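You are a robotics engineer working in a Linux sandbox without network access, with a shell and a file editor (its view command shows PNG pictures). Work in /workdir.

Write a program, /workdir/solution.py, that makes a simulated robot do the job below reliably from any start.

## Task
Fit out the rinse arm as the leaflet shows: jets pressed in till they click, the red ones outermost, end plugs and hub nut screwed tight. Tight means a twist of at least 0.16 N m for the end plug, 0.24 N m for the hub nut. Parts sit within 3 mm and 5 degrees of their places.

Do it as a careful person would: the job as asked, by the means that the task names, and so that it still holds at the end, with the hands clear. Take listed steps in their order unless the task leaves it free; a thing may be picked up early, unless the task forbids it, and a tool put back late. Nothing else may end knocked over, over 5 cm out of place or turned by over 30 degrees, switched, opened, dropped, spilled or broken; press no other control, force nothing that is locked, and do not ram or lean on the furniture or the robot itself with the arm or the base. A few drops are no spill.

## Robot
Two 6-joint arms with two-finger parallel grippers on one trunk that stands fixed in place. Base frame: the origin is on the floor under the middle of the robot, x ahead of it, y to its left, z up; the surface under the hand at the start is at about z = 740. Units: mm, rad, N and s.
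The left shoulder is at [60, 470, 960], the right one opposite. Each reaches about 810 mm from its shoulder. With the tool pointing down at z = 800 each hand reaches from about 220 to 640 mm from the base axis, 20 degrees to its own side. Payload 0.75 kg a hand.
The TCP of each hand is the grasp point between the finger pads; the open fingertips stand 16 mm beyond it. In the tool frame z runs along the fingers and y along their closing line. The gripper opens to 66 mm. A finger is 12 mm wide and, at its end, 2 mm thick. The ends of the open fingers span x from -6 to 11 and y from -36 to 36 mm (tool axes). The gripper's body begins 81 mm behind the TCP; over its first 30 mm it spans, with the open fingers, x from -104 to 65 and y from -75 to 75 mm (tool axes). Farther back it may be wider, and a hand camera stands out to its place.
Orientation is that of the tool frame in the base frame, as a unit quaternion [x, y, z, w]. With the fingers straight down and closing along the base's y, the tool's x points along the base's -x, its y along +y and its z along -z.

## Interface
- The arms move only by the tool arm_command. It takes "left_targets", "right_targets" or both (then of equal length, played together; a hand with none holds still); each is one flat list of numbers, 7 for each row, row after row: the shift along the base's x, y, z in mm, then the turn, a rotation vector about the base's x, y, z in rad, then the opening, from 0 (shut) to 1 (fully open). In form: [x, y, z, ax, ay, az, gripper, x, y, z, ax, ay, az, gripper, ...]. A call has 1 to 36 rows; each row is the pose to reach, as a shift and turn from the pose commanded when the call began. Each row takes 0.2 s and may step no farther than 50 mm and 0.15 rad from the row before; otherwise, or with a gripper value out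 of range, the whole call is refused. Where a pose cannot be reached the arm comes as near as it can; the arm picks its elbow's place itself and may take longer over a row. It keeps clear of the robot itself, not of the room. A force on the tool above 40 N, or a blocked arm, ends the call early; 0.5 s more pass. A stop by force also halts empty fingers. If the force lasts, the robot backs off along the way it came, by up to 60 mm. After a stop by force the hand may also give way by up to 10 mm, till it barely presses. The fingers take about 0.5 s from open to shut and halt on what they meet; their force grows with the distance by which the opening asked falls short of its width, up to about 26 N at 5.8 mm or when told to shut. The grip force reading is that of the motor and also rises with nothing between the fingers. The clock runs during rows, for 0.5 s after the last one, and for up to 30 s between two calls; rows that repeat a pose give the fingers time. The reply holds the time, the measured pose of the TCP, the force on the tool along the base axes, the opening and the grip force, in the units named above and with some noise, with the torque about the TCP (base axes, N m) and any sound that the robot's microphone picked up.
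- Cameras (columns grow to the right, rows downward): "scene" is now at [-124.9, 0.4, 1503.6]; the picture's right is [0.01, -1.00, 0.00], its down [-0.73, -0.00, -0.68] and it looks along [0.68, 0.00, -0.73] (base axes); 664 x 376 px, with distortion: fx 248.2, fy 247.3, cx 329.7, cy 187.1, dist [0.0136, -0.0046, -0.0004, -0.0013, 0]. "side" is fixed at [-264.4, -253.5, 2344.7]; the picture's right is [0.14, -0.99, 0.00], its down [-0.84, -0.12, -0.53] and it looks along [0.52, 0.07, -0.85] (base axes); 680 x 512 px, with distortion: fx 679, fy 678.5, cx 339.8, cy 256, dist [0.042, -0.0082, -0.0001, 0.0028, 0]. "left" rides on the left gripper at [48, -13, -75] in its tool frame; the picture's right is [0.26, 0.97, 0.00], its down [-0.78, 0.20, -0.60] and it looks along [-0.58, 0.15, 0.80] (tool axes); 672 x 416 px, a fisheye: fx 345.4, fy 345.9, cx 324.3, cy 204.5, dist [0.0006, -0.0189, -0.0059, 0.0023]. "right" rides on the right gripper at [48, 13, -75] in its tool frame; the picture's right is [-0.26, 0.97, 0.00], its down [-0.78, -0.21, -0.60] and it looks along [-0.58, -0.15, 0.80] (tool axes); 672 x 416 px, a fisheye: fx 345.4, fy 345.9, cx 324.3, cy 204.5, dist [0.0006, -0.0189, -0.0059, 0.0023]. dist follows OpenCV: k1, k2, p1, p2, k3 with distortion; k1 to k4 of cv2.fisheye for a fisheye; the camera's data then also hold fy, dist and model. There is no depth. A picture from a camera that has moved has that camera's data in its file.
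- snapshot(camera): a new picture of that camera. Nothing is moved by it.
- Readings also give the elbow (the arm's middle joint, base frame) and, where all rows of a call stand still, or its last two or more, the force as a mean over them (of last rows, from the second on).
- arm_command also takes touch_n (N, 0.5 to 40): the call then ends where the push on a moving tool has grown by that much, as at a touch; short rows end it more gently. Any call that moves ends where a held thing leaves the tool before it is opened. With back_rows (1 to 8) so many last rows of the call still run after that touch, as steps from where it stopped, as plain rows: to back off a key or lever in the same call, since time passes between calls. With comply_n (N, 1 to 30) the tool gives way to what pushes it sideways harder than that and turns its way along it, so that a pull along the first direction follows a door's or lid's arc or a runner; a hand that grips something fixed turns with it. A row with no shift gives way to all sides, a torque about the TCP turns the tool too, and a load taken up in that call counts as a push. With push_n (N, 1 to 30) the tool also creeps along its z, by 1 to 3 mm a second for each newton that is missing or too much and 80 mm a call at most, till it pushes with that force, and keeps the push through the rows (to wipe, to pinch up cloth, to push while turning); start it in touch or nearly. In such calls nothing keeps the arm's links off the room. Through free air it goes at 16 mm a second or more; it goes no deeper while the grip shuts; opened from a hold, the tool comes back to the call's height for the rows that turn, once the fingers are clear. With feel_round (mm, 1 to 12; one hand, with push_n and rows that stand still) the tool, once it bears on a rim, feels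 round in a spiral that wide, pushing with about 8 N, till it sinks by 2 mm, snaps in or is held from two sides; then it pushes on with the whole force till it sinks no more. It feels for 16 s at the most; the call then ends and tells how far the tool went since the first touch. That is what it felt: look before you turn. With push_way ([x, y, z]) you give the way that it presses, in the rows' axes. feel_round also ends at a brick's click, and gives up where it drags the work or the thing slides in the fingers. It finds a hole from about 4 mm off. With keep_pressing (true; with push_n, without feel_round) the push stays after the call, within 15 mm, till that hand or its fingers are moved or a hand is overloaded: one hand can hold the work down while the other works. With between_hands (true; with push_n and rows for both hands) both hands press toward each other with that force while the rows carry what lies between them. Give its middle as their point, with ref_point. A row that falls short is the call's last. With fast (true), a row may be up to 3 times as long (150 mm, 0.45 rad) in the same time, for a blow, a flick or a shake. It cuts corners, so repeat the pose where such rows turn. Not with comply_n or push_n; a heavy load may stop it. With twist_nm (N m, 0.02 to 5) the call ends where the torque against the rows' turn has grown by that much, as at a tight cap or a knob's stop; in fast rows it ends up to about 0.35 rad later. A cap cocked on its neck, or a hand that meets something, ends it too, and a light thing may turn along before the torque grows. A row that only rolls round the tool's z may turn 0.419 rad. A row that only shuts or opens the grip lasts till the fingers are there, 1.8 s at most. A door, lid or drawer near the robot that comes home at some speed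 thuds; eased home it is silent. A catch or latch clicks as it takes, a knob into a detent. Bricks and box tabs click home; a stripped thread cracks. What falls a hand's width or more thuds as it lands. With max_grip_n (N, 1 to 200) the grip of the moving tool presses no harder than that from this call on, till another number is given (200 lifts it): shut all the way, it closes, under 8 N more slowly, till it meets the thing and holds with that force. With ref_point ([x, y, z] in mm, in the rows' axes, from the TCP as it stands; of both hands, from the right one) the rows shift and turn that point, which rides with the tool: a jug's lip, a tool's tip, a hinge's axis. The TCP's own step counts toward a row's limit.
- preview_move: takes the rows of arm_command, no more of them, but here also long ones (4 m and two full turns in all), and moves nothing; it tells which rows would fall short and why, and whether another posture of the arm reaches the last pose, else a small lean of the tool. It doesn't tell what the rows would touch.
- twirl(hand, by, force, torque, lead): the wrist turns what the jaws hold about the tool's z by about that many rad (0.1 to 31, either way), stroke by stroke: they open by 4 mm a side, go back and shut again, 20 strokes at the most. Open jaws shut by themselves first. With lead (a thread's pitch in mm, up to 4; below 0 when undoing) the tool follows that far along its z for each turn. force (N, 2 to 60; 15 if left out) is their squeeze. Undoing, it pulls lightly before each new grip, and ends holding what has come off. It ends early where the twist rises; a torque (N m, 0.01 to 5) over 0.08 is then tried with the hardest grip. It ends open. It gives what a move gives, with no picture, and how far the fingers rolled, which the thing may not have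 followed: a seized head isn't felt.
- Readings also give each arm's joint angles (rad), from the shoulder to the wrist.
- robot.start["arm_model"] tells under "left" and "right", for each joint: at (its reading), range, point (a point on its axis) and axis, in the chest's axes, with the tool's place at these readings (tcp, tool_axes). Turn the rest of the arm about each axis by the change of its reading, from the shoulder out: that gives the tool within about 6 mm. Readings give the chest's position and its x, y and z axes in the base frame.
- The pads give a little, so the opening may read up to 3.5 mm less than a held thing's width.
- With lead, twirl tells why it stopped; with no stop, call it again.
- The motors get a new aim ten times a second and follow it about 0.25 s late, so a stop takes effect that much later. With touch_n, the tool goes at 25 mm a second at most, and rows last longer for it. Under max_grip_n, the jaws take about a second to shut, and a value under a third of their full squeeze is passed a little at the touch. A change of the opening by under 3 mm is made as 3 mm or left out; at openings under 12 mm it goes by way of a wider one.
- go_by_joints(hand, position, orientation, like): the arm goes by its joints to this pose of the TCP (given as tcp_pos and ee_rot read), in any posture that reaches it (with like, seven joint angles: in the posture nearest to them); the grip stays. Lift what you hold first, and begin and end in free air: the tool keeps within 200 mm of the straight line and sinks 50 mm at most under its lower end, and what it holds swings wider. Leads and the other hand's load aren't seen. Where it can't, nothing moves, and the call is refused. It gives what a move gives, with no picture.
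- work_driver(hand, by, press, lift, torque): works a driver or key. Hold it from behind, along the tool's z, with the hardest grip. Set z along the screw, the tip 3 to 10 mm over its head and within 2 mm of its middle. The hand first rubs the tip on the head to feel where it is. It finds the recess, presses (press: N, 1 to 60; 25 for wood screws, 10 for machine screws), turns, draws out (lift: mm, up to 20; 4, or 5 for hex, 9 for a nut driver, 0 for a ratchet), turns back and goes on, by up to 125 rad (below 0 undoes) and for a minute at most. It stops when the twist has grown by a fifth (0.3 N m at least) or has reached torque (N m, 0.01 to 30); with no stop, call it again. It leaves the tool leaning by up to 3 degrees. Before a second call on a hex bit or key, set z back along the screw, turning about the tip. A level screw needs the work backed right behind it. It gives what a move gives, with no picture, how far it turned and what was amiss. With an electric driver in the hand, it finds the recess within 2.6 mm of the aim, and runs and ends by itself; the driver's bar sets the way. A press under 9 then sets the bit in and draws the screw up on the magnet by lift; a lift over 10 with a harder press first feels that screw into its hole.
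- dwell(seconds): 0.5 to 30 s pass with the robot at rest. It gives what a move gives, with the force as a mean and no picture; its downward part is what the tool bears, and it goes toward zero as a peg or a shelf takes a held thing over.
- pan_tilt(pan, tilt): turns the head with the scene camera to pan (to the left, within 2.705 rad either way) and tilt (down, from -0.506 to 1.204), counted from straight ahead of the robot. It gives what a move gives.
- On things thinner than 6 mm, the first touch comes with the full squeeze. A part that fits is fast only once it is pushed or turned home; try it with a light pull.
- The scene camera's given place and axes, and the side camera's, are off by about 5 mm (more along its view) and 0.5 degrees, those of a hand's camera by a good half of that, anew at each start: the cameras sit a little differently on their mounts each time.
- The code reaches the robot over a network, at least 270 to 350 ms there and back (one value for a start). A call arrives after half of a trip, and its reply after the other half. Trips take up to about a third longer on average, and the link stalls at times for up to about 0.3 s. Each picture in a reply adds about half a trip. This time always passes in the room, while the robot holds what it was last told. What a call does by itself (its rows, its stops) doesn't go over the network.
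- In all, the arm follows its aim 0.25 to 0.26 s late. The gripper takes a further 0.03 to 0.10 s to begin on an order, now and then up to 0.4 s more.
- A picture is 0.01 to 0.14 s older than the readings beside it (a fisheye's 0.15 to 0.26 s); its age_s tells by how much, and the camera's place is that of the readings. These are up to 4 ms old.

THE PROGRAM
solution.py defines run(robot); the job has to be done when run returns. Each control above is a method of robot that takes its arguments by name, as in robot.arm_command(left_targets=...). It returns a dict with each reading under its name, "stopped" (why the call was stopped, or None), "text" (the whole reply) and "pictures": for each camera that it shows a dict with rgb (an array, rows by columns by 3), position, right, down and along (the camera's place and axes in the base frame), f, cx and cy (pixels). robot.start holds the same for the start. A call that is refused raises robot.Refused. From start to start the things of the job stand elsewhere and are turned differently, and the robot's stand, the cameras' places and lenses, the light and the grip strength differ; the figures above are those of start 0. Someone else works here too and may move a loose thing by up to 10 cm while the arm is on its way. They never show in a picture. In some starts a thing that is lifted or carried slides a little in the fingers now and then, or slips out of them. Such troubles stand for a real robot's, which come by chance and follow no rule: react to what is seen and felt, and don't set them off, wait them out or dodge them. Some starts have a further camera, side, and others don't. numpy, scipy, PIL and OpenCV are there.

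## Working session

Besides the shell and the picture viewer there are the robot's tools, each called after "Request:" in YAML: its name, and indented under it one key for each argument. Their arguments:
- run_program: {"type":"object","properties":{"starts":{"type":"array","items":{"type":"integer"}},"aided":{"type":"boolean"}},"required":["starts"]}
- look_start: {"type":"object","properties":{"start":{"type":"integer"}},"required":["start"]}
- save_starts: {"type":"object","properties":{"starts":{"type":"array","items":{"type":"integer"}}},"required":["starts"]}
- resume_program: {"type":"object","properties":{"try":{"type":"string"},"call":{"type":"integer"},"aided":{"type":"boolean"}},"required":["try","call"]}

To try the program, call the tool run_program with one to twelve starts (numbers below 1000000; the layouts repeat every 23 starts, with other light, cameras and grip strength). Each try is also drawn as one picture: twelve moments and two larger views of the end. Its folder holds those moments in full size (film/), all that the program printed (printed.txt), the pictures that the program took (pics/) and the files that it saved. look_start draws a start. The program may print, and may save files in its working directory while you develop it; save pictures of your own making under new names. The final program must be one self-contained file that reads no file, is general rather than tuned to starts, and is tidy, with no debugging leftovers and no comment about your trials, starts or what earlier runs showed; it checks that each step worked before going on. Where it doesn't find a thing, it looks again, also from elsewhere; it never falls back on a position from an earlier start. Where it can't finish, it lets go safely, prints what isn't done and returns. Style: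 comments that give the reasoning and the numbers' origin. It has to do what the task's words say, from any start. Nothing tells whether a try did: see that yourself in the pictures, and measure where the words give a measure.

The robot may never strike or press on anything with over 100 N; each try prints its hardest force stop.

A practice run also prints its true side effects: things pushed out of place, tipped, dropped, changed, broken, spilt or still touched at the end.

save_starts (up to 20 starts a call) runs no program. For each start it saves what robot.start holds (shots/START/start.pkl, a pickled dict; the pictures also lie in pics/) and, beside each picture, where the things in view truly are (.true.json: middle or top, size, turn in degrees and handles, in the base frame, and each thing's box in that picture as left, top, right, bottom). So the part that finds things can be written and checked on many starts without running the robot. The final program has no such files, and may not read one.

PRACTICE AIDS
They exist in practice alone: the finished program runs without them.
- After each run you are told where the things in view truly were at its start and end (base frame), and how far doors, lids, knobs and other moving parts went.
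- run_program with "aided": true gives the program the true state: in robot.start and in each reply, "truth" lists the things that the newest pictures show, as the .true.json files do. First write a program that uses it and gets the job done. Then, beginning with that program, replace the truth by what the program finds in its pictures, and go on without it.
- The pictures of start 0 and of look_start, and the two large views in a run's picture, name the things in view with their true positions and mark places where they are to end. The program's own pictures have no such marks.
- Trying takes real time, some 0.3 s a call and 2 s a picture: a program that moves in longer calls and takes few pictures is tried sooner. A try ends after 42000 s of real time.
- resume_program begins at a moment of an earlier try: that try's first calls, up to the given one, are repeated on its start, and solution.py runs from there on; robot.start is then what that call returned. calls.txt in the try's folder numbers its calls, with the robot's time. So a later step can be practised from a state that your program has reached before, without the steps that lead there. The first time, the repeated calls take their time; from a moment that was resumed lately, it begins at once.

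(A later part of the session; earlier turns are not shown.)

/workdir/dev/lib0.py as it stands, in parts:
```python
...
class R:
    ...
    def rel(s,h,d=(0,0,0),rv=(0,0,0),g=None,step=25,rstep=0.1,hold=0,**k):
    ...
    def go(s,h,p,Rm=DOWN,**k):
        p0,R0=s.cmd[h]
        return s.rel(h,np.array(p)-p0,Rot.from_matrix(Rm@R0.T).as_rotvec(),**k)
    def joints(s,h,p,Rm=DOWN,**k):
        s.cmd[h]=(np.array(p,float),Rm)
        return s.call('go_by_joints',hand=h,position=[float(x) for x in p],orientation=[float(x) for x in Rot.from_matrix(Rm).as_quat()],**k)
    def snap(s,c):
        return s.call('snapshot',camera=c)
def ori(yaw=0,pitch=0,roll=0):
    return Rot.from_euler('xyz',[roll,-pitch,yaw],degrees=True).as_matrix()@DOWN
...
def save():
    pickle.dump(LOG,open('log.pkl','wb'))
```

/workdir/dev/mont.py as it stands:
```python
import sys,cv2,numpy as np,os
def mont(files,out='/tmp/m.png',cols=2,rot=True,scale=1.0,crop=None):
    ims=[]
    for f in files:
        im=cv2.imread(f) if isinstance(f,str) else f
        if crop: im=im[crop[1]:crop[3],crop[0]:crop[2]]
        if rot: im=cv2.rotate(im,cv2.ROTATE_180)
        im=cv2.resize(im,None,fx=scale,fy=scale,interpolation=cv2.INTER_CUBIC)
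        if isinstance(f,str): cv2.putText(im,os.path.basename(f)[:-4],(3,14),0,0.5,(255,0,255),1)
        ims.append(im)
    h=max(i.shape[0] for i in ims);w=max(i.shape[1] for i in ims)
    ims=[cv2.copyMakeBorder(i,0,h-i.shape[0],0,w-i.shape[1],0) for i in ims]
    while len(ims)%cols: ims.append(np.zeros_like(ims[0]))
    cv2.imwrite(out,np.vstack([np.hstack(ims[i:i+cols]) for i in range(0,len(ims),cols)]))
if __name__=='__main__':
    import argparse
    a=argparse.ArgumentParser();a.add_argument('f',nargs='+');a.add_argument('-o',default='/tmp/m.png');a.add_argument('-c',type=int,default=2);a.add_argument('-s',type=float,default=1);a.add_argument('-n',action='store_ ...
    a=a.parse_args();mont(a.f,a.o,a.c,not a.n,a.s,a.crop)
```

Request:
run_program:
  starts: [0]

```text
start 0: the program ran to its end; ended at 72 s after 63 calls; force stops 0; side effects: none; picture: runs/004_start0/film.png
truly, at the start (base frame, mm): bearing bush middle [490.0, 129.0, 750.0], turned -87.0 degrees; hub seal middle [687.0, 166.0, 744.0], turned -125.0 degrees; hub cover middle [687.0, -425.0, 744.0], turned -95.0 degrees; red drive jet middle [386.0, -105.0, 760.0], turned -88.0 degrees; blue fan jet middle [384.0, -60.0, 760.0], turned -88.0 degrees; blue fan jet middle [388.0, -150.0, 760.0], turned -88.0 degrees; blue fan jet middle [396.0, -284.0, 760.0], turned -93.0 degrees; blue fan jet middle [398.0, -239.0, 760.0], turned -93.0 degrees; red drive jet middle [394.0, -329.0, 760.0], turned -93.0 degrees; end plug middle [382.0, -5.0, 759.0], turned -88.0 degrees; end plug middle [391.0, -384.0, 759.0], turned -93.0 degrees; hub nut middle [599.0, -435.0, 747.0], turned -127.0 degrees; left jet rack middle [385.0, -75.0, 748.0], turned -88.0 degrees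; right jet rack middle [395.0, -314.0, 748.0], turned -93.0 degrees; rinse arm middle [585.0, -150.0, 785.0], turned -90.0 degrees
truly, at the end (base frame, mm): bearing bush middle [490.0, 129.0, 750.0], turned -87.0 degrees; hub seal middle [687.0, 166.0, 744.0], turned -125.0 degrees; hub cover middle [687.0, -425.0, 744.0], turned -95.0 degrees; red drive jet middle [386.0, -105.0, 760.0], turned -88.0 degrees; blue fan jet middle [384.0, -60.0, 760.0], turned -88.0 degrees; blue fan jet middle [388.0, -150.0, 760.0], turned -88.0 degrees; blue fan jet middle [396.0, -284.0, 760.0], turned -93.0 degrees; blue fan jet middle [398.0, -239.0, 760.0], turned -93.0 degrees; red drive jet middle [394.0, -329.0, 760.0], turned -93.0 degrees; end plug middle [382.0, -5.0, 759.0], turned -88.0 degrees; end plug middle [391.0, -384.0, 759.0], turned -93.0 degrees; hub nut middle [599.0, -435.0, 747.0], turned -127.0 degrees; right jet rack middle [395.0, -314.0, 748.0], turned -93.0 degrees; rinse arm middle [585.0, -150.0, 785.0], turned -90.0 degrees; left jet rack middle [385.0, -75.0, 748.0], turned -88.0 degrees
424, 0.0, 1.726, 0.012, 1.03, 0.398]
51 arm_command {} t 59.2 p [ 444.9 -301.3  844.7] err [-5.1 -1.3 -5.3] [-0.3  0.8 -0.1] F [-8.4, -2.5, 0.1] [0.03, -0.2, 0.03] g 66.1 0.1 q [0.405, 0.431, 0.0, 1.717, 0.019, 1.047, 0.396]
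52 arm_command {} t 60.3 p [ 446.8 -300.3  844.7] err [-3.2 -0.3 -5.3] [-0.1  0.9 -0.1] F [-0.3, -0.3, 0.9] [-0.04, 0.27, -0.03] g 66.1 0.0 q [0.405, 0.431, 0.0, 1.716, 0.019, 1.037, 0.396]
53 arm_command {} t 61.4 p [ 448.3 -301.3  844.3] err [-1.7 -1.3 -5.7] [-0.5  0.9 -0.2] F [6.1, 1.9, -0.3] [-0.04, 0.26, -0.02] g 66.1 0.1 q [0.405, 0.431, 0.0, 1.717, 0.01, 1.03, 0.403]
54 arm_command {} t 62.5 p [ 447.8 -301.5  842.1] err [-2.2 -1.5 -7.9] [-0.3  1.3 -0.2] F [8.5, 3.0, 0.1] [-0.02, 0.22, -0.05] g 66.1 0.0 q [0.407, 0.431, 0.0, 1.726, 0.01, 1.016, 0.405]
55 arm_command {} t 63.5 p [ 447.7 -301.7  839.4] err [ -2.3  -1.7 -10.6] [-0.3  1.4 -0.3] F [9.5, 3.5, -1.6] [-0.03, 0.25, -0.05] g 66.1 0.0 q [0.408, 0.431, 0.0, 1.737, 0.005, 0.998, 0.408]
56 arm_command {} t 64.6 p [ 447.5 -301.8  839.3] err [ -2.5  -1.8 -10.7] [-0.4  1.3 -0.7] F [8.7, 4.0, -2.6] [-0.01, 0.14, -0.07] g 66.1 0.0 q [0.408, 0.431, 0.0, 1.738, 0.005, 0.998, 0.407]
57 arm_command {} t 65.7 p [ 447.4 -301.9  839.3] err [ -2.6  -1.9 -10.7] [-0.4  1.3 -0.7] F [9.1, 3.7, -2.8] [0.02, 0.16, -0.08] g 66.1 0.0 q [0.408, 0.429, 0.0, 1.738, 0.005, 0.998, 0.396]
58 arm_command {} t 66.8 p [ 447.2 -302.   839.4] err [ -2.8  -2.  -10.6] [-0.4  1.3 -0.7] F [9.0, 3.6, -2.7] [0.02, 0.13, -0.1] g 66.1 0.1 q [0.408, 0.429, 0.0, 1.74, 0.005, 0.997, 0.387]
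59 arm_command {} t 67.9 p [ 446.9 -301.8  839.7] err [ -3.1  -1.8 -10.3] [-0.4  1.3 -0.7] F [9.3, 2.3, -2.6] [0.05, 0.15, -0.08] g 66.1 0.1 q [0.408, 0.429, 0.0, 1.74, 0.003, 0.997, 0.377]
60 arm_command {} t 68.9 p [ 446.8 -301.9  839.7] err [ -3.2  -1.9 -10.3] [-0.5  1.4 -0.1] F [9.3, 4.8, -2.5] [0.01, 0.14, 0.0] g 66.1 0.1 q [0.408, 0.429, 0.0, 1.74, 0.003, 0.997, 0.377]
61 arm_command {} t 70.1 p [ 446.6 -301.9  839.7] err [ -3.4  -1.9 -10.3] [-0.5  1.3 -0. ] F [5.3, 2.3, -2.8] [0.08, 0.03, -0.06] g 66.1 0.1 q [0.408, 0.428, 0.0, 1.742, 0.003, 0.997, 0.386]
62 arm_command {} t 71.1 p [ 446.6 -302.   839.8] err [ -3.4  -2.  -10.2] [-0.5  1.3 -0. ] F [5.7, 2.5, -2.4] [0.06, 0.0, -0.02] g 66.1 0.1 q [0.408, 0.428, 0.0, 1.742, 0.003, 0.997, 0.394]
63 arm_command {} t 72.2 p [ 446.5 -302.   839.9] err [ -3.5  -2.  -10.1] [-0.5  1.3  0.1] F [5.7, 2.9, -2.0] [0.0, 0.18, 0.0] g 66.1 0.1 q [0.408, 0.428, 0.0, 1.742, 0.003, 0.997, 0.403]
```

```bash
cd /workdir; cut -c1-200 runs/004_start0/printed.txt | sed -e 's/arm_command {} //' -e 's/g 66.1 0..//' -e 's/, /,/g' | head -50
```

```text
1 go_by_joints {'hand': 'right'} t 1.6 p [ 448.9 -300.2  848.4] err [-1.1 -0.2 -1.6] [-0.2  0.1  0. ] F [2.0,0.8,3.1] [-0.02,0.21,-0.06]  q [0.414,0.408,0.0,1.74,-0.002,0.998,0.414
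2 t 3.5 p [ 447.6 -300.5  846.2] err [-2.4 -0.5 -3.8] [-0.3  0.6  0. ] F [-3.9,-2.4,2.4] [0.11,-0.21,-0.02]  q [0.414,0.412,0.0,1.74,-0.002,1.002,0.414]
3 t 6.6 p [ 447.5 -300.6  846. ] err [-2.5 -0.6 -4. ] [-0.3  0.6  0. ] F [-2.1,-0.5,1.3] [0.09,-0.15,-0.02]  q [0.414,0.414,0.0,1.74,-0.002,1.002,0.414]
4 t 7.8 p [ 446.8 -301.   844.4] err [-5.2 -1.  -5.6] [-0.6  1.   0. ] F [-8.1,-3.7,0.8] [0.06,-0.18,-0.04]  q [0.414,0.419,0.0,1.738,-0.002,1.005,0.414]
5 t 8.9 p [ 448.3 -301.1  844.6] err [-5.7 -1.1 -5.4] [-0.5  0.9  0. ] F [-8.4,-4.3,0.2] [0.0,-0.16,-0.01]  q [0.412,0.421,0.0,1.735,-0.002,1.005,0.412]
6 t 9.9 p [ 450.1 -301.1  844.1] err [-5.9 -1.1 -5.9] [-0.5  0.8  0. ] F [-7.7,-3.0,0.6] [0.03,-0.15,-0.03]  q [0.41,0.424,0.0,1.728,-0.002,1.007,0.408]
7 t 11.0 p [ 452.1 -301.4  844.7] err [-5.9 -1.4 -5.3] [-0.5  0.8  0. ] F [-9.6,-3.9,0.3] [0.05,-0.24,0.01]  q [0.407,0.429,0.0,1.719,-0.002,1.011,0.407]
8 t 12.1 p [ 453.7 -301.3  843.7] err [-6.3 -1.3 -6.3] [-0.5  0.8  0. ] F [-9.5,-3.7,0.8] [0.05,-0.26,-0.02]  q [0.407,0.435,0.0,1.712,-0.002,1.011,0.405]
9 t 13.2 p [ 456.8 -301.2  844.6] err [-5.2 -1.2 -5.4] [-0.5  0.8  0. ] F [-9.2,-3.1,0.5] [0.07,-0.2,-0.02]  q [0.403,0.44,0.0,1.7,-0.002,1.019,0.403]
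10 t 14.2 p [ 456.9 -301.2  844.6] err [-3.1 -1.2 -5.4] [-0.5  0.8  0. ] F [-2.2,-0.5,1.6] [-0.1,0.15,-0.01]  q [0.403,0.44,0.0,1.698,-0.002,1.019,0.403]
11 t 15.3 p [ 457.2 -301.1  844.5] err [-0.8 -1.1 -5.5] [-0.3  0.7  0. ] F [4.5,2.6,2.4] [-0.12,0.2,0.0]  q [0.403,0.442,0.0,1.7,-0.002,1.018,0.403]
12 t 16.4 p [ 454.4 -302.2  841.7] err [-1.6 -2.2 -8.3] [-0.6  1.   0. ] F [7.1,3.4,0.9] [-0.11,0.25,0.04]  q [0.403,0.442,0.0,1.71,-0.002,1.012,0.403]
13 t 17.5 p [ 452.1 -303.2  839.8] err [ -1.9  -3.2 -10.2] [-0.7  1.3  0. ] F [9.0,2.3,-1.4] [-0.11,0.23,0.01]  q [0.403,0.44,0.0,1.719,-0.002,1.009,0.403]
14 t 18.6 p [ 449.9 -302.9  838.1] err [ -2.1  -2.9 -11.9] [-0.8  1.5  0. ] F [10.9,4.5,-3.0] [-0.14,0.21,0.05]  q [0.407,0.44,0.0,1.726,-0.002,1.005,0.405]
15 t 19.7 p [ 447.2 -302.8  837.2] err [ -2.8  -2.8 -12.8] [-0.8  1.7  0. ] F [11.4,4.4,-3.7] [-0.11,0.23,0.02]  q [0.408,0.436,0.0,1.735,-0.002,1.004,0.408]
16 t 20.8 p [ 446.5 -301.   837. ] err [ -3.5  -3.  -13. ] [-0.8  1.6  0. ] F [9.4,3.3,-3.1] [-0.11,0.21,0.05]  q [0.414,0.436,0.0,1.737,-0.002,1.002,0.412]
17 t 21.8 p [ 445.6 -299.8  837.3] err [ -4.4  -3.8 -12.7] [-0.8  1.6  0. ] F [3.5,0.6,-4.2] [0.07,-0.14,0.03]  q [0.417,0.436,0.0,1.737,-0.002,1.002,0.417]
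18 t 22.9 p [ 444.8 -298.   837.5] err [ -5.2  -4.  -12.5] [-0.9  1.6  0. ] F [-1.2,-0.6,-3.0] [0.1,-0.23,0.02]  q [0.421,0.436,0.0,1.737,-0.002,1.004,0.422]
19 t 24.0 p [ 444.8 -296.2  837.9] err [ -5.2  -4.2 -12.1] [-0.8  1.6  0. ] F [-4.5,-2.0,-2.0] [0.03,-0.17,0.02]  q [0.426,0.435,0.0,1.735,-0.002,1.004,0.426]
20 t 25.1 p [ 444.8 -294.3  838.9] err [ -5.2  -4.3 -11.1] [-0.8  1.5  0. ] F [-5.0,-1.5,-2.4] [0.05,-0.24,-0.01]  q [0.429,0.435,0.0,1.731,-0.002,1.005,0.429]
21 t 26.2 p [ 445.3 -292.   840.2] err [-4.7 -4.  -9.8] [-0.7  1.3  0. ] F [-5.2,-2.3,-2.2] [0.1,-0.24,0.05]  q [0.433,0.435,0.0,1.726,-0.002,1.007,0.433]
22 t 27.3 p [ 445.4 -291.8  840.4] err [-4.6 -1.8 -9.6] [-0.7  1.3  0. ] F [-0.3,-0.6,-1.6] [0.0,-0.06,-0.02]  q [0.435,0.435,0.0,1.726,-0.002,1.007,0.433]
23 t 28.4 p [ 445.8 -292.5  840.5] err [-4.2 -0.5 -9.5] [-0.7  1.3  0. ] F [2.6,1.3,-1.0] [-0.06,0.01,0.0]  q [0.433,0.435,0.0,1.726,-0.002,1.007,0.433]
24 t 29.5 p [ 447.  -295.1  840.4] err [-3.  -1.1 -9.6] [-0.7  1.1  0. ] F [6.3,3.2,-0.6] [-0.08,0.21,0.01]  q [0.424,0.435,0.0,1.726,-0.002,1.005,0.426]
25 t 30.6 p [ 446.6 -296.6  839.4] err [ -3.4  -0.6 -10.6] [-0.7  1.3 -0.1] F [8.5,4.8,-1.6] [-0.11,0.21,0.02]  q [0.422,0.435,0.0,1.73,-0.002,1.004,0.424]
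26 t 31.7 p [ 447.2 -298.3  839.7] err [ -2.8  -0.3 -10.3] [-0.7  1.3 -0.1] F [8.4,3.9,-1.9] [-0.15,0.22,0.0]  q [0.417,0.435,0.0,1.731,-0.002,1.004,0.419]
27 t 32.8 p [ 446.5 -301.5  838.2] err [ -3.5  -1.5 -11.8] [-0.8  1.6  0. ] F [11.0,5.1,-2.3] [-0.09,0.23,0.0]  q [0.412,0.435,0.0,1.737,-0.002,1.002,0.412]
28 t 33.9 p [ 446.4 -301.6  838.4] err [ -3.6  -1.6 -13.6] [-0.8  1.6  0. ] F [7.8,2.7,-4.6] [0.08,-0.22,-0.01]  q [0.412,0.433,0.0,1.737,-0.002,1.004,0.412]
29 t 35.0 p [ 445.8 -301.7  840.4] err [ -4.2  -1.7 -13.6] [-0.8  1.6  0. ] F [6.3,2.2,-4.7] [0.11,-0.24,-0.01]  q [0.412,0.428,0.0,1.737,-0.002,1.009,0.412]
30 t 36.0 p [ 445.5 -301.9  841.1] err [ -4.5  -1.9 -14.9] [-0.9  1.7  0. ] F [5.2,1.9,-5.5] [0.07,-0.23,-0.01]  q [0.412,0.428,0.0,1.737,-0.002,1.012,0.412]
31 t 37.1 p [ 444.8 -302.1  843.5] err [ -5.2  -2.1 -14.5] [-0.9  1.8  0. ] F [5.3,2.4,-5.2] [0.1,-0.22,0.01]  q [0.412,0.421,0.0,1.737,-0.002,1.018,0.412]
32 t 38.2 p [ 443.9 -302.5  845.1] err [ -6.1  -2.5 -14.9] [-1.   2.1 -0.1] F [2.2,0.6,-5.8] [0.08,-0.2,0.0]  q [0.412,0.419,0.0,1.737,-0.002,1.026,0.412]
33 t 39.3 p [ 443.7 -302.9  847. ] err [ -6.3  -2.9 -15. ] [-0.9  1.9 -0.1] F [2.8,1.4,-6.5] [0.05,-0.21,0.01]  q [0.412,0.414,0.0,1.737,-0.002,1.03,0.412]
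34 t 40.4 p [ 443.9 -302.8  847.3] err [ -6.1  -2.8 -12.7] [-0.9  1.9 -0.1] F [4.1,1.6,-3.3] [-0.08,0.17,0.02]  q [0.412,0.414,0.0,1.737,-0.002,1.03,0.412]
35 t 41.5 p [ 444.6 -302.5  847.4] err [ -5.4  -2.5 -10.6] [-0.8  1.6 -0.1] F [3.7,1.8,-2.3] [-0.13,0.23,-0.02]  q [0.412,0.414,0.0,1.737,-0.002,1.026,0.412]
36 t 42.6 p [ 445.8 -301.7  847.3] err [-4.2 -1.7 -8.7] [-0.7  1.3  0. ] F [2.9,1.3,-0.6] [-0.12,0.18,0.02]  q [0.412,0.414,0.0,1.737,-0.002,1.019,0.412]
37 t 43.6 p [ 446.7 -301.5  847.2] err [-3.3 -1.5 -6.8] [-0.6  1.   0. ] F [3.7,1.1,0.1] [-0.09,0.2,0.0]  q [0.412,0.412,0.0,1.737,-0.002,1.014,0.412]
38 t 44.8 p [ 447.8 -300.9  847.3] err [-2.2 -0.9 -4.7] [-0.5  0.8  0. ] F [1.6,0.9,1.7] [-0.12,0.22,0.0]  q [0.412,0.412,0.0,1.737,-0.002,1.009,0.412]
39 t 45.8 p [ 448.4 -300.6  847.2] err [-1.6 -0.6 -2.8] [-0.3  0.5  0. ] F [3.0,1.5,2.7] [-0.11,0.2,0.01]  q [0.412,0.412,0.0,1.737,-0.002,1.004,0.412]
40 t 46.9 p [ 447.5 -299.8  846. ] err [-2.5  0.2 -4. ] [-0.2  0.7  0.1] F [3.4,2.1,2.1] [-0.16,0.2,0.05]  q [0.41,0.414,0.0,1.742,0.01,0.998,0.401]
41 t 48.0 p [ 447.8 -300.2  844.9] err [-2.2 -0.2 -5.1] [-0.5  0.7  0.1] F [5.8,1.5,0.6] [-0.18,0.15,0.0]  q [0.405,0.414,0.0,1.745,0.019,0.99,0.391]
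42 t 49.1 p [ 447.1 -299.8  844.1] err [-2.9  0.2 -5.9] [-0.5  0.9  0.2] F [2.8,1.4,0.9] [-0.05,-0.02,0.01]  q [0.401,0.414,0.0,1.747,0.033,0.988,0.379]
43 t 50.1 p [ 447.5 -299.8  843.4] err [-2.5  0.2 -6.6] [-0.5  0.9  0.4] F [6.5,3.2,1.6] [-0.17,0.17,0.07]  q [0.398,0.414,0.0,1.751,0.042,0.981,0.368]
44 t 51.2 p [ 447.5 -300.9  843.5] err [-2.5 -0.9 -6.5] [-0.1  0.8  0.2] F [5.9,2.6,0.3] [0.05,0.03,-0.05]  q [0.396,0.414,0.0,1.752,0.037,0.981,0.372]
45 t 52.3 p [ 447.2 -301.5  843.1] err [-2.8 -1.5 -6.9] [-0.3  0.7 -0.3] F [1.6,0.1,-1.0] [0.16,-0.17,-0.04]  q [0.403,0.412,0.0,1.752,0.021,0.983,0.394]
46 t 53.5 p [ 445.7 -302.6  843. ] err [-4.3 -2.6 -7. ] [-0.2  1.1 -0.2] F [-4.4,-2.7,0.3] [0.13,-0.2,-0.05]  q [0.403,0.412,0.0,1.752,0.016,0.991,0.396]
47 t 54.8 p [ 445.1 -303.1  843.5] err [-4.9 -3.1 -6.5] [-0.2  1.1 -0.1] F [-5.7,-2.9,0.0] [0.17,-0.23,-0.03]  q [0.407,0.412,0.0,1.752,0.005,0.997,0.407]
48 t 55.9 p [ 444.9 -302.1  844.5] err [-5.1 -2.1 -5.5] [-0.3  0.8 -0.2] F [-8.7,-4.3,-0.3] [0.01,-0.23,0.02]  q [0.408,0.414,0.0,1.745,0.007,1.007,0.407]
49 t 57.0 p [ 445.4 -301.8  845. ] err [-4.6 -1.8 -5. ] [-0.5  0.8 -0.3] F [-9.6,-3.2,0.4] [0.05,-0.2,0.03]  q [0.408,0.421,0.0,1.733,0.007,1.023,0.41]
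50 t 58.1 p [ 445.2 -300.9  844.7] err [-4.8 -0.9 -5.3] [-0.3  0.6  0.2] F [-9.3,-3.0,0.3] [0.04,-0.28,0.07]  q [0.408,0.424,0.0,1.726,0.012,1.03,0.398]
```

```bash
cd /workdir; cat > dev/kin.py <<'EOF'
import numpy as np
from scipy.spatial.transform import Rotation as Rot
SH={'left':np.array([60,470,960.]),'right':np.array([60,-470,960.])}
SG={'left':np.array([-1,1,1,-1,1,-1.]),'right':np.ones(6)}
UP=np.array([60,0,300.]); L2=300.; L3=199.7
T=np.array([[0,0,1],[0,1,0],[-1,0,0.]])
def rx(a): c,s=np.cos(a),np.sin(a); return np.array([[1,0,0],[0,c,-s],[0,s,c]])
def ry(a): c,s=np.cos(a),np.sin(a); return np.array([[c,0,s],[0,1,0],[-s,0,c]])
def rz(a): c,s=np.cos(a),np.sin(a); return np.array([[c,-s,0],[s,c,0],[0,0,1]])
def chain(h,q):
    R1=rz(q[0]); e=SH[h]+R1@ry(q[1])@UP
    R3=R1@ry(q[1]+q[2]-np.pi/2); w=e+R3[:,0]*L2
    R4=R3@rx(q[3]); R5=R4@ry(q[4]); R6=R5@rx(q[5])
    p=w+R6[:,0]*L3
    ax=np.array([[0,0,1],R1[:,1],R1[:,1],R3[:,0],R4[:,1],R5[:,0]])
    pt=np.array([SH[h],SH[h],e,w,w,w])
    return p,R6@T,ax,pt
def fk(h,q): return chain(h,q)[:2]
def jac(h,q):
    p,R,ax,pt=chain(h,q)
    return np.vstack([np.cross(ax,p-pt).T,ax.T])
def ik(h,p,R):
    w=p-R[:,2]*L3-SH[h]; a1=np.arctan2(w[1],w[0]); r=np.hypot(w[0],w[1]); d=np.linalg.norm(w); L1=np.linalg.norm(UP)
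    c=(d*d-L1*L1-L2*L2)/(2*L1*L2)
    if c>1: return None
    b=np.arccos(c); el=np.arctan2(r,w[2])-np.arctan2(L2*np.sin(b),L1+L2*np.cos(b))
    o=np.arctan2(UP[0],UP[2]); a2=el-o; a3=b+o
    M=(rz(a1)@ry(a2+a3-np.pi/2)).T@R@T.T
    a5=np.arccos(np.clip(M[0,0],-1,1)); a4=np.arctan2(M[1,0],-M[2,0]); a6=np.arctan2(M[0,1],M[0,2])
    return np.array([a1,a2,a3,a4,a5,a6])
def qread(h,o): return np.delete(np.array(o[h+'_joint angles']),2)*SG[h]
def qfine(h,o):
    q0=qread(h,o); p,R=fk(h,q0); J=jac(h,q0)
    e=np.r_[np.array(o[h+'_tcp_pos'])-p,Rot.from_matrix(Rot.from_quat(o[h+'_ee_rot']).as_matrix()@R.T).as_rotvec()]
    W=np.r_[[1/.1]*3,[1/.001]*3]
    A=np.vstack([J*W[:,None],np.eye(6)/.0006]); return q0+np.linalg.lstsq(A,np.r_[e*W,np.zeros(6)],rcond=None)[0]
EOF
python3 -c "
import pickle,sys;sys.path.insert(0,'dev')
from kin import *
np.set_printoptions(precision=1,suppress=True,linewidth=200)
L=pickle.load(open('runs/004_start0/log.pkl','rb'))
E=[];TT=[];D=[]
for n,k,o,c in L[1:]:
    h='right';q=qfine(h,o);qc=ik(h,*c[h]);J=jac(h,q);J[:3]/=1000
    tau=J.T@np.r_[o[h+'_force'],o[h+'_ft_torque']]
    E.append(q-qc);TT.append(tau);D.append(fk(h,qread(h,o))[0]-o[h+'_tcp_pos'])
    print((q-qc)*1000,np.round(tau*10,1),(q-ik(h,*L[1][3][h]))*1000)
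E=np.array(E);TT=np.array(TT);print(np.mean(D,0)*10,np.std(D,0)*10)
for j in range(6):
    c=np.polyfit(E[:,j],TT[:,j],1);print(j,c*[1,100],np.std(TT[:,j]-np.polyval(c,E[:,j])))
"
```

```text
[ 1.8  2.7  2.  -2.6 -0.2  3. ] [ -0.9 -13.6 -13.6   0.7  -2.3   0.6] [ 1.8  2.7  2.  -2.6 -0.2  3. ]
[ 2.1  7.6  2.2 -2.1  3.4  3. ] [-2.9 -7.4  8.2 -0.8  6.8  0.2] [ 2.1  7.6  2.2 -2.1  3.4  3. ]
[ 2.1  8.4  2.  -2.2  3.6  3. ] [ 1.4 -4.8  2.8  0.9  2.5  0.2] [ 2.1  8.4  2.  -2.2  3.6  3. ]
[ 3.8  8.2  9.  -2.3  4.   4.9] [-1.   5.  28.7 -0.1 15.9  0.4] [ 1.9 13.2  0.5 -2.3  7.5  3. ]
[ 3.9  4.8 13.8 -2.   0.   4.7] [-2.6  8.6 32.4 -1.4 17.3  0.1] [ 0.1 15.  -3.3 -2.   7.   1. ]
[ 3.8  4.4 15.8 -1.8 -2.2  3.1] [ 1.   5.5 27.1  0.4 15.   0.3] [-1.7 19.6 -9.9 -1.8  8.3 -2.5]
[ 3.2  3.3 15.7 -1.9 -1.1  3.6] [ 1.   8.3 34.5 -0.1 18.3 -0.1] [ -4.2  23.6 -18.7  -1.9  12.9  -3.8]
[ 3.9  4.2 18.  -2.1 -4.4  3.6] [ 1.3  5.8 32.4  0.2 17.8  0.2] [ -5.3  29.6 -25.1  -2.1  13.3  -5.6]
[ 2.9  4.6 13.5 -1.9 -0.9  3.2] [ 3.   6.9 31.6  1.3 17.2  0.2] [ -8.1  35.1 -38.3  -1.9  20.4  -7.8]
[ 1.  10.2  3.9 -1.9  3.3  1.4] [ 1.6 -2.6  5.8  0.5  6.3  0.1] [ -8.2  35.6 -39.2  -1.9  20.9  -7.8]
[-0.9 15.6 -4.6 -1.7  5.  -0.5] [  2.7 -14.  -22.3   0.8  -7.9   0. ] [ -8.3  35.9 -39.   -1.7  19.1  -7.9]
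[-2.5 20.9 -2.4 -1.9  3.4 -2.2] [  1.9 -10.4 -28.1   0.3 -12.9  -0.4] [ -8.1  36.1 -28.1  -1.9  13.9  -7.8]
[-4.4 25.  -1.9 -2.   3.6 -4.1] [ -5.9  -2.5 -27.6  -2.5 -15.9  -0.1] [ -8.1  35.1 -19.   -2.   10.6  -7.8]
[-3.3 30.  -3.3 -2.2  3.5 -3.6] [ -0.2   0.8 -33.6  -1.  -21.2  -0.5] [ -5.2  35.  -11.8  -2.2   6.9  -5.5]
[-2.9 31.9 -3.1 -1.6  5.3 -2.8] [ -1.8   3.2 -33.6  -1.  -22.1  -0.2] [-2.9 31.9 -3.1 -1.6  5.3 -2.8]
[-2.3 29.4  2.  -1.9  1.4 -2.8] [ -2.6   3.2 -26.9  -1.7 -17.7  -0.5] [ 2.  31.6 -1.7 -1.9  2.9  1.5]
[-3.1 26.3  6.3 -2.   0.5 -2.5] [-3.3 11.9 -4.2 -1.6 -8.7 -0.3] [ 5.4 30.8 -1.2 -2.   3.5  6.1]
[-2.7 24.   9.5 -2.2  0.5 -1.8] [-0.  11.8  9.7 -0.2 -0.  -0.2] [10.1 30.7 -1.8 -2.2  5.1 11. ]
[-3.  21.7 11.5 -2.1 -1.1 -2.1] [ 0.3 12.8 21.3 -0.4  8.  -0.2] [14.1 30.6 -3.7 -2.1  5.1 15. ]
[-3.4 19.  12.2 -1.8 -1.  -3.1] [ 2.9 14.  22.4  0.8  7.8  0.1] [18.  30.3 -6.9 -1.8  6.8 18.2]
[-3.3 16.4 11.3 -1.6 -0.8 -3.3] [ 0.9 13.6 23.6 -0.2  8.6 -0.5] [ 22.3  30.  -11.8  -1.6   8.7  22.3]
[ 1.5 18.5  7.  -1.9  0.9  1.1] [-2.   6.9  5.3 -0.8  0.4  0.2] [ 22.9  29.8 -12.1  -1.9   8.7  22.5]
[ 4.  20.7  2.9 -2.2  2.5  4.9] [ 0.4  1.1 -7.9 -0.3 -5.5  0. ] [ 21.1  29.7 -12.2  -2.2   8.7  22. ]
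[ 1.1 22.8 -0.2 -1.9  2.4  2.1] [  1.5  -3.7 -22.2   0.6 -11.9  -0.1] [ 14.   29.5 -11.5  -1.9   7.   15. ]
[ 2.6 25.3 -0.5 -1.7  2.5  4.7] [  4.   -2.6 -29.5   1.3 -17.1  -0.2] [11.2 29.7 -8.  -1.7  5.5 13.3]
[ 2.4 26.6 -3.7 -1.5  4.1  4.1] [  0.7  -0.5 -26.8  -0.1 -16.    0. ] [ 6.7 28.8 -7.4 -1.5  5.7  8.4]
[ 0.8 28.9 -1.3 -1.9  4.1  1.2] [  1.2  -2.6 -36.7   0.5 -21.9  -0. ] [ 0.8 28.9 -1.3 -1.9  4.1  1.2]
[ 0.7 31.7  0.7 -1.9 -0.   1.1] [ -2.8   7.  -21.6  -1.2 -19.1   0.1] [ 0.7 28.2 -1.3 -1.9  5.5  1.1]
[ 1.  30.3  3.1 -1.8 -0.5  1.2] [ -2.2   9.2 -15.7  -0.8 -16.2   0.1] [ 1.  23.3 -0.9 -1.8 10.5  1.2]
[ 0.9 32.7  4.7 -2.  -2.7  1.2] [ -1.5  14.2  -9.4  -0.7 -13.8   0.1] [ 0.9 22.2 -1.4 -2.  13.9  1.2]
[ 1.  30.1  7.3 -1.8 -2.   1.2] [  0.4  12.6 -11.1   0.1 -14.4  -0.1] [ 1.  16.2 -0.9 -1.8 20.1  1.2]
[ 0.9 30.4  8.8 -1.6  0.5  1.7] [-1.4 19.5  3.7 -0.6 -7.1  0. ] [ 0.9 13.1 -1.6 -1.6 28.2  1.7]
[ 0.3 29.  11.3 -1.6 -1.4  1.5] [ 0.8 21.6  2.3 -0.1 -8.9 -0.1] [ 0.3  8.3 -1.2 -1.6 31.8  1.5]
[ 0.3 25.3  8.6 -1.6  4.2  1.5] [-0.5 10.7 -6.1 -0.4 -7.1 -0.2] [ 0.3  7.9 -1.7 -1.6 31.9  1.5]
[ 0.4 21.4  6.7 -1.7  5.6  1.6] [ 0.5  7.6 -6.7  0.2 -5.7  0.2] [ 0.4  7.5 -1.5 -1.7 27.7  1.6]
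[ 1.  18.2  4.5 -1.9  4.1  1.2] [ 0.3  1.1 -8.  -0.4 -4.2 -0.2] [ 1.   7.7 -1.6 -1.9 20.7  1.2]
[ 0.7 14.3  3.  -2.   4.5  1.2] [ -2.   -2.6 -12.   -0.8  -5.5  -0. ] [ 0.7  7.3 -1.  -2.  15.5  1.2]
[ 0.8 10.8  0.5 -1.9  5.   1.2] [ 0.8 -6.8 -8.4  0.1 -1.1 -0. ] [ 0.8  7.3 -1.5 -1.9 10.5  1.2]
[ 0.9  7.1 -0.8 -1.9  5.5  1.2] [  0.8 -12.9 -16.6   0.1  -4.4  -0.1] [ 0.9  7.1 -0.8 -1.9  5.5  1.2]
[ 2.9  9.8 -0.1 -0.4  5.1  0.5] [  2.9 -10.9 -17.2   0.2  -5.4  -0.5] [-1.4  7.6  3.6 10.5 -0.3 -9.8]
[ 2.6 12.3 -0.2 -2.8  3.   1. ] [ -4.   -7.3 -21.1  -2.3  -9.8   0. ] [ -6.    8.1   7.2  19.3  -7.8 -19.7]
[ 3.2 14.9 -1.4 -0.4  6.2 -0.8] [  0.8  -7.4 -13.7  -0.   -6.2  -0.1] [ -9.8   8.6   9.6  32.8  -9.9 -32. ]
[ 3.7 16.7 -1.7 -2.5  4.1 -1.1] [  2.  -13.  -28.3  -0.1 -12.2  -0.6] [-13.6   8.4  12.9  42.  -17.1 -43.1]
[-1.4 13.9  3.   4.1 -0.9 -7.8] [ -0.4  -8.7 -24.3   1.2 -12.8   0.5] [-14.3   7.6  14.   37.3 -17.  -39.1]
[-0.3 12.   7.1 -0.8 -4.5  4.3] [-2.7  0.3 -5.3  0.  -5.2  0.4] [ -8.9   7.7  14.5  21.2 -15.3 -16.5]
[-3.8 10.1 11.   5.4 -1.3 -4.3] [-3.6  2.4 15.7 -0.7  7.8  0.5] [ -8.1   7.9  14.7  16.3  -6.8 -14.6]
[-4.   7.2 13.9  4.9 -1.1 -4.2] [-2.   4.7 20.7 -0.  10.   0.3] [-4.   7.2 13.9  4.9 -1.1 -4.2]
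[-0.8  3.9 15.7  2.3 -3.7  0.7] [-1.7 10.3 34.1 -1.7 17.2 -0.2] [-2.7  9.   7.2  7.   9.  -3.6]
[ 1.1  5.1 11.9 -2.  -0.2  7.7] [ 4.1  7.9 33.7  1.  18.1 -0.3] [-2.6 15.3 -5.2  7.3 25.  -0.9]
[ 3.1  4.  14.6 -1.5 -5.7 -0.3] [ 4.9  7.2 32.   0.5 16.7 -0.7] [ -2.5  19.3 -11.   12.2  32.2 -13. ]
[ 1.5  5.  13.3  1.  -1.6  1.9] [ 4.8  7.7 29.4  1.  15.4 -0.3] [ -5.9  25.5 -20.8  19.1  48.9 -14.8]
[-0.1 10.4  4.1  5.6  1.5 -2. ] [-1.  -0.7  1.9  0.5  3.5  0.3] [ -5.6  25.7 -21.5  19.4  39.3 -14.7]
[-1.7 15.6 -3.4  0.8  6.9  0.9] [ -3.1  -3.5 -19.8  -0.4 -10.2   0.2] [ -5.4  25.8 -20.4  10.   32.2  -7.7]
[-3.  20.5 -2.9  4.8  5.8 -1.7] [ -3.2  -8.9 -31.   -0.1 -15.9   0.5] [ -4.8  25.6 -11.4   9.5  18.4  -6. ]
[-3.6 25.7 -0.8  5.3  0.1 -2.4] [ -2.9  -3.  -30.9  -0.  -17.9   0.5] [-3.6 25.7 -0.8  5.3  0.1 -2.4]
[-3.4 25.3  0.   4.7 -0.3  6. ] [  0.2   0.8 -27.6   1.2 -17.9   0.7] [-3.4 25.3  0.   4.7 -0.3 -4. ]
[-3.5 24.7  0.7  4.8 -0.4  5.2] [ -1.8   1.4 -28.    0.8 -18.4   0.8] [ -3.5  24.7   0.7   4.8  -0.4 -14.8]
[-3.5 23.8  2.1  4.6 -1.4  6. ] [ -2.2   0.8 -28.    0.7 -18.4   1. ] [ -3.5  23.8   2.1   4.6  -1.4 -24. ]
[-2.5 23.1  2.4  3.6 -0.9  6.3] [ -7.5   0.8 -27.3  -1.3 -17.8   0.8] [ -2.5  23.1   2.4   3.6  -0.9 -33.7]
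[-2.6 23.1  2.5  3.3 -0.3 -3.6] [  2.9  -0.8 -31.2   1.7 -19.7  -0. ] [ -2.6  23.1   2.5   3.3  -0.3 -33.6]
[-2.3 22.2  3.9  3.1 -1.2 -4.8] [ -0.6   4.8 -14.5   1.1 -11.7   0.6] [ -2.3  22.2   3.9   3.1  -1.2 -24.8]
[-2.6 22.   4.   3.3 -1.  -6.4] [ -0.1   2.4 -17.3   0.6 -12.8   0.2] [ -2.6  22.    4.    3.3  -1.  -16.4]
[-2.5 21.7  4.1  3.3 -0.8 -7.6] [  1.6   2.4 -17.    1.3 -11.2  -0. ] [-2.5 21.7  4.1  3.3 -0.8 -7.6]
[ 2.4  1.5 -2.4] [2.7 2.8 3.6]
0 [35.2 -2.3] 0.22890735055476916
1 [ 22.4 -19.7] 0.7897291380675872
2 [ 334.3 -214.9] 0.9149225763987189
3 [ 9.6 -0.2] 0.08689846947060029
4 [-138.   -28.7] 1.171818052376087
5 [2.3 0.5] 0.03388263269459011
```

```bash
cd /workdir; python3 - <<'EOF'
import re
s=open('dev/lib0.py').read()
s=s.replace("LOG=[]\n","LOG=[]\nimport builtins\n_F=open('log.txt','w')\ndef print(*a): builtins.print(*a,file=_F,flush=True)\n")
open('dev/lib0.py','w').write(s)
EOF
cat dev/kin.py dev/lib0.py > solution.py; cat >> solution.py <<'EOF'
def run(robot):
    r=R(robot)
    r.joints('left',[350,300,950])
    def ok(h,p,Rm):
        q=ik(h,np.array(p,float),Rm)
        return q is not None and q[1]<1.1 and q[2]>0.5 and abs(q[5])<3.0
    def view(h,p,yaw,pitch,roll=0,spin=0):
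        Rm=ori(yaw,pitch,roll)@rz(np.radians(spin))
        if not ok(h,p,Rm): print('skip',h,p,yaw,pitch); return
        r.go(h,p,Rm,hold=2); r.snap(h)
    h='right'
    view(h,[420,-200,950],0,0)
    view(h,[480,-200,900],0,0)
    view(h,[520,-200,870],0,0)
    view(h,[550,-280,850],0,0)
    view(h,[560,-330,830],0,0)
    view(h,[560,-300,830],30,0)
    view(h,[540,-250,860],60,0)
    view(h,[560,-260,860],90,0)
    view(h,[570,-260,860],120,0)
    view(h,[550,-250,880],60,0)
    view(h,[540,-250,880],0,0)
    view(h,[540,-250,880],-40,0)
    view(h,[540,-200,880],-80,0)
    view(h,[540,-200,880],-20,0)
    view(h,[560,-170,860],30,15)
    view(h,[570,-160,845],30,15)
    view(h,[570,-110,820],35,25)
    view(h,[570,-70,820],38,30)
    view(h,[570,-30,820],40,40)
    view(h,[500,-60,880],40,20)
    view(h,[430,-100,880],40,0)
    view(h,[400,-200,880],0,0)
    view(h,[350,-300,880],0,0)
    view(h,[350,-300,880],0,20)
    view(h,[450,-400,880],30,0)
    view(h,[450,-450,840],0,0)
    for g in (0.75,0.5,0.25,0.0,1.0):
        r.rel(h,g=g,hold=3); r.snap(h)
    r.go(h,[350,-400,950])
    h='left'
    view(h,[400,100,950],0,0)
    view(h,[420,60,900],-30,0)
    view(h,[450,50,880],-40,5)
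    view(h,[520,60,860],-40,20)
    view(h,[560,50,830],-40,30)
    view(h,[570,40,815],-40,35)
    view(h,[570,40,815],-10,40)
    view(h,[570,40,815],-40,40)
    view(h,[570,40,815],-70,40)
    view(h,[560,0,830],-42,40)
    view(h,[480,0,880],-45,25)
    view(h,[420,-20,880],-45,10)
    view(h,[400,50,860],-20,0)
    view(h,[480,150,860],-60,0)
    view(h,[480,150,860],-100,0)
    view(h,[480,200,860],-30,0)
    view(h,[450,300,840],0,0)
    for g in (0.75,0.5,0.25,0.0,1.0):
        r.rel(h,g=g,hold=3); r.snap(h)
    r.snap('scene')
    save()
EOF
```

```text
(no output)
```

Request:
run_program:
  starts: [0,3]
  aided: true

```text
start 0: the program ran to its end; ended at 158 s after 109 calls; force stops 0; side effects: none; picture: runs/005_start0/film.png
truly, at the start (base frame, mm): bearing bush middle [490.0, 129.0, 750.0], turned -87.0 degrees; hub seal middle [687.0, 166.0, 744.0], turned -125.0 degrees; hub cover middle [687.0, -425.0, 744.0], turned -95.0 degrees; red drive jet middle [386.0, -105.0, 760.0], turned -88.0 degrees; blue fan jet middle [384.0, -60.0, 760.0], turned -88.0 degrees; blue fan jet middle [388.0, -150.0, 760.0], turned -88.0 degrees; blue fan jet middle [396.0, -284.0, 760.0], turned -93.0 degrees; blue fan jet middle [398.0, -239.0, 760.0], turned -93.0 degrees; red drive jet middle [394.0, -329.0, 760.0], turned -93.0 degrees; end plug middle [382.0, -5.0, 759.0], turned -88.0 degrees; end plug middle [391.0, -384.0, 759.0], turned -93.0 degrees; hub nut middle [599.0, -435.0, 747.0], turned -127.0 degrees; left jet rack middle [385.0, -75.0, 748.0], turned -88.0 degrees; right jet rack middle [395.0, -314.0, 748.0], turned -93.0 degrees; rinse arm middle [585.0, -150.0, 785.0], turned -90.0 degrees
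truly, at the end (base frame, mm): bearing bush middle [490.0, 129.0, 750.0], turned -87.0 degrees; hub seal middle [687.0, 166.0, 744.0], turned -125.0 degrees; hub cover middle [687.0, -425.0, 744.0], turned -95.0 degrees; red drive jet middle [386.0, -105.0, 760.0], turned -88.0 degrees; blue fan jet middle [384.0, -60.0, 760.0], turned -88.0 degrees; blue fan jet middle [388.0, -150.0, 760.0], turned -88.0 degrees; blue fan jet middle [396.0, -284.0, 760.0], turned -93.0 degrees; blue fan jet middle [398.0, -239.0, 760.0], turned -93.0 degrees; red drive jet middle [394.0, -329.0, 760.0], turned -93.0 degrees; end plug middle [382.0, -5.0, 759.0], turned -88.0 degrees; end plug middle [391.0, -384.0, 759.0], turned -93.0 degrees; hub nut middle [599.0, -435.0, 747.0], turned -127.0 degrees; right jet rack middle [395.0, -314.0, 748.0], turned -93.0 degrees; left jet rack middle [385.0, -75.0, 748.0], turned -88.0 degrees; rinse arm middle [585.0, -150.0, 785.0], turned -90.0 degrees

start 3: the program ran to its end; ended at 153 s after 109 calls; force stops 0; side effects: none; picture: runs/005_start3/film.png
truly, at the start (base frame, mm): bearing bush middle [476.0, 101.0, 750.0], turned -57.0 degrees; hub seal middle [560.0, 155.0, 744.0], turned -123.0 degrees; hub cover middle [695.0, -463.0, 744.0], turned -66.0 degrees; red drive jet middle [408.0, 13.0, 760.0], turned -90.0 degrees; blue fan jet middle [408.0, 58.0, 760.0], turned -90.0 degrees; blue fan jet middle [408.0, -32.0, 760.0], turned -90.0 degrees; blue fan jet middle [328.0, -186.0, 760.0], turned -78.0 degrees; blue fan jet middle [318.0, -142.0, 760.0], turned -78.0 degrees; red drive jet middle [337.0, -230.0, 760.0], turned -78.0 degrees; end plug middle [408.0, 113.0, 759.0],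 turned -90.0 degrees; end plug middle [348.0, -284.0, 759.0], turned -78.0 degrees; hub nut middle [474.0, -397.0, 747.0], turned -71.0 degrees; right jet rack middle [334.0, -216.0, 748.0], turned -78.0 degrees; left jet rack middle [408.0, 43.0, 748.0], turned -90.0 degrees; rinse arm middle [585.0, -150.0, 785.0], turned -90.0 degrees
truly, at the end (base frame, mm): bearing bush middle [476.0, 101.0, 750.0], turned -57.0 degrees; hub seal middle [560.0, 155.0, 744.0], turned -123.0 degrees; hub cover middle [695.0, -463.0, 744.0], turned -66.0 degrees; red drive jet middle [408.0, 13.0, 760.0], turned -90.0 degrees; blue fan jet middle [408.0, 58.0, 760.0], turned -90.0 degrees; blue fan jet middle [408.0, -32.0, 760.0], turned -90.0 degrees; blue fan jet middle [328.0, -186.0, 760.0], turned -78.0 degrees; blue fan jet middle [318.0, -142.0, 760.0], turned -78.0 degrees; red drive jet middle [337.0, -230.0, 760.0], turned -78.0 degrees; end plug middle [408.0, 113.0, 759.0], turned -90.0 degrees; end plug middle [348.0, -284.0, 759.0], turned -78.0 degrees; hub nut middle [474.0, -397.0, 747.0], turned -71.0 degrees; left jet rack middle [408.0, 43.0, 748.0], turned -90.0 degrees; right jet rack middle [334.0, -216.0, 748.0], turned -78.0 degrees; rinse arm middle [585.0, -151.0, 785.0], turned -90.0 degrees
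```

```bash
cd /workdir/runs/005_start0; grep -E "skip|>>" log.txt; ls pics/*right.png | wc -l; f=($(ls pics/*_right.png)); python3 /workdir/dev/mont.py ${f[2]} ${f[3]} ${f[5]} ${f[8]} ${f[9]} ${f[13]} ${f[16]} ${f[18]} ${f[20]} -c 3 -s 1 -o /tmp/m.png; f=($(ls pics/*_left.png)); python3 /workdir/dev/mont.py ${f[3]} ${f[5]} ${f[6]} ${f[7]} ${f[9]} ${f[11]} ${f[19]} ${f[20]} ${f[21]} -c 3 -s 1 -o /tmp/m2.png
```

```text
32
```

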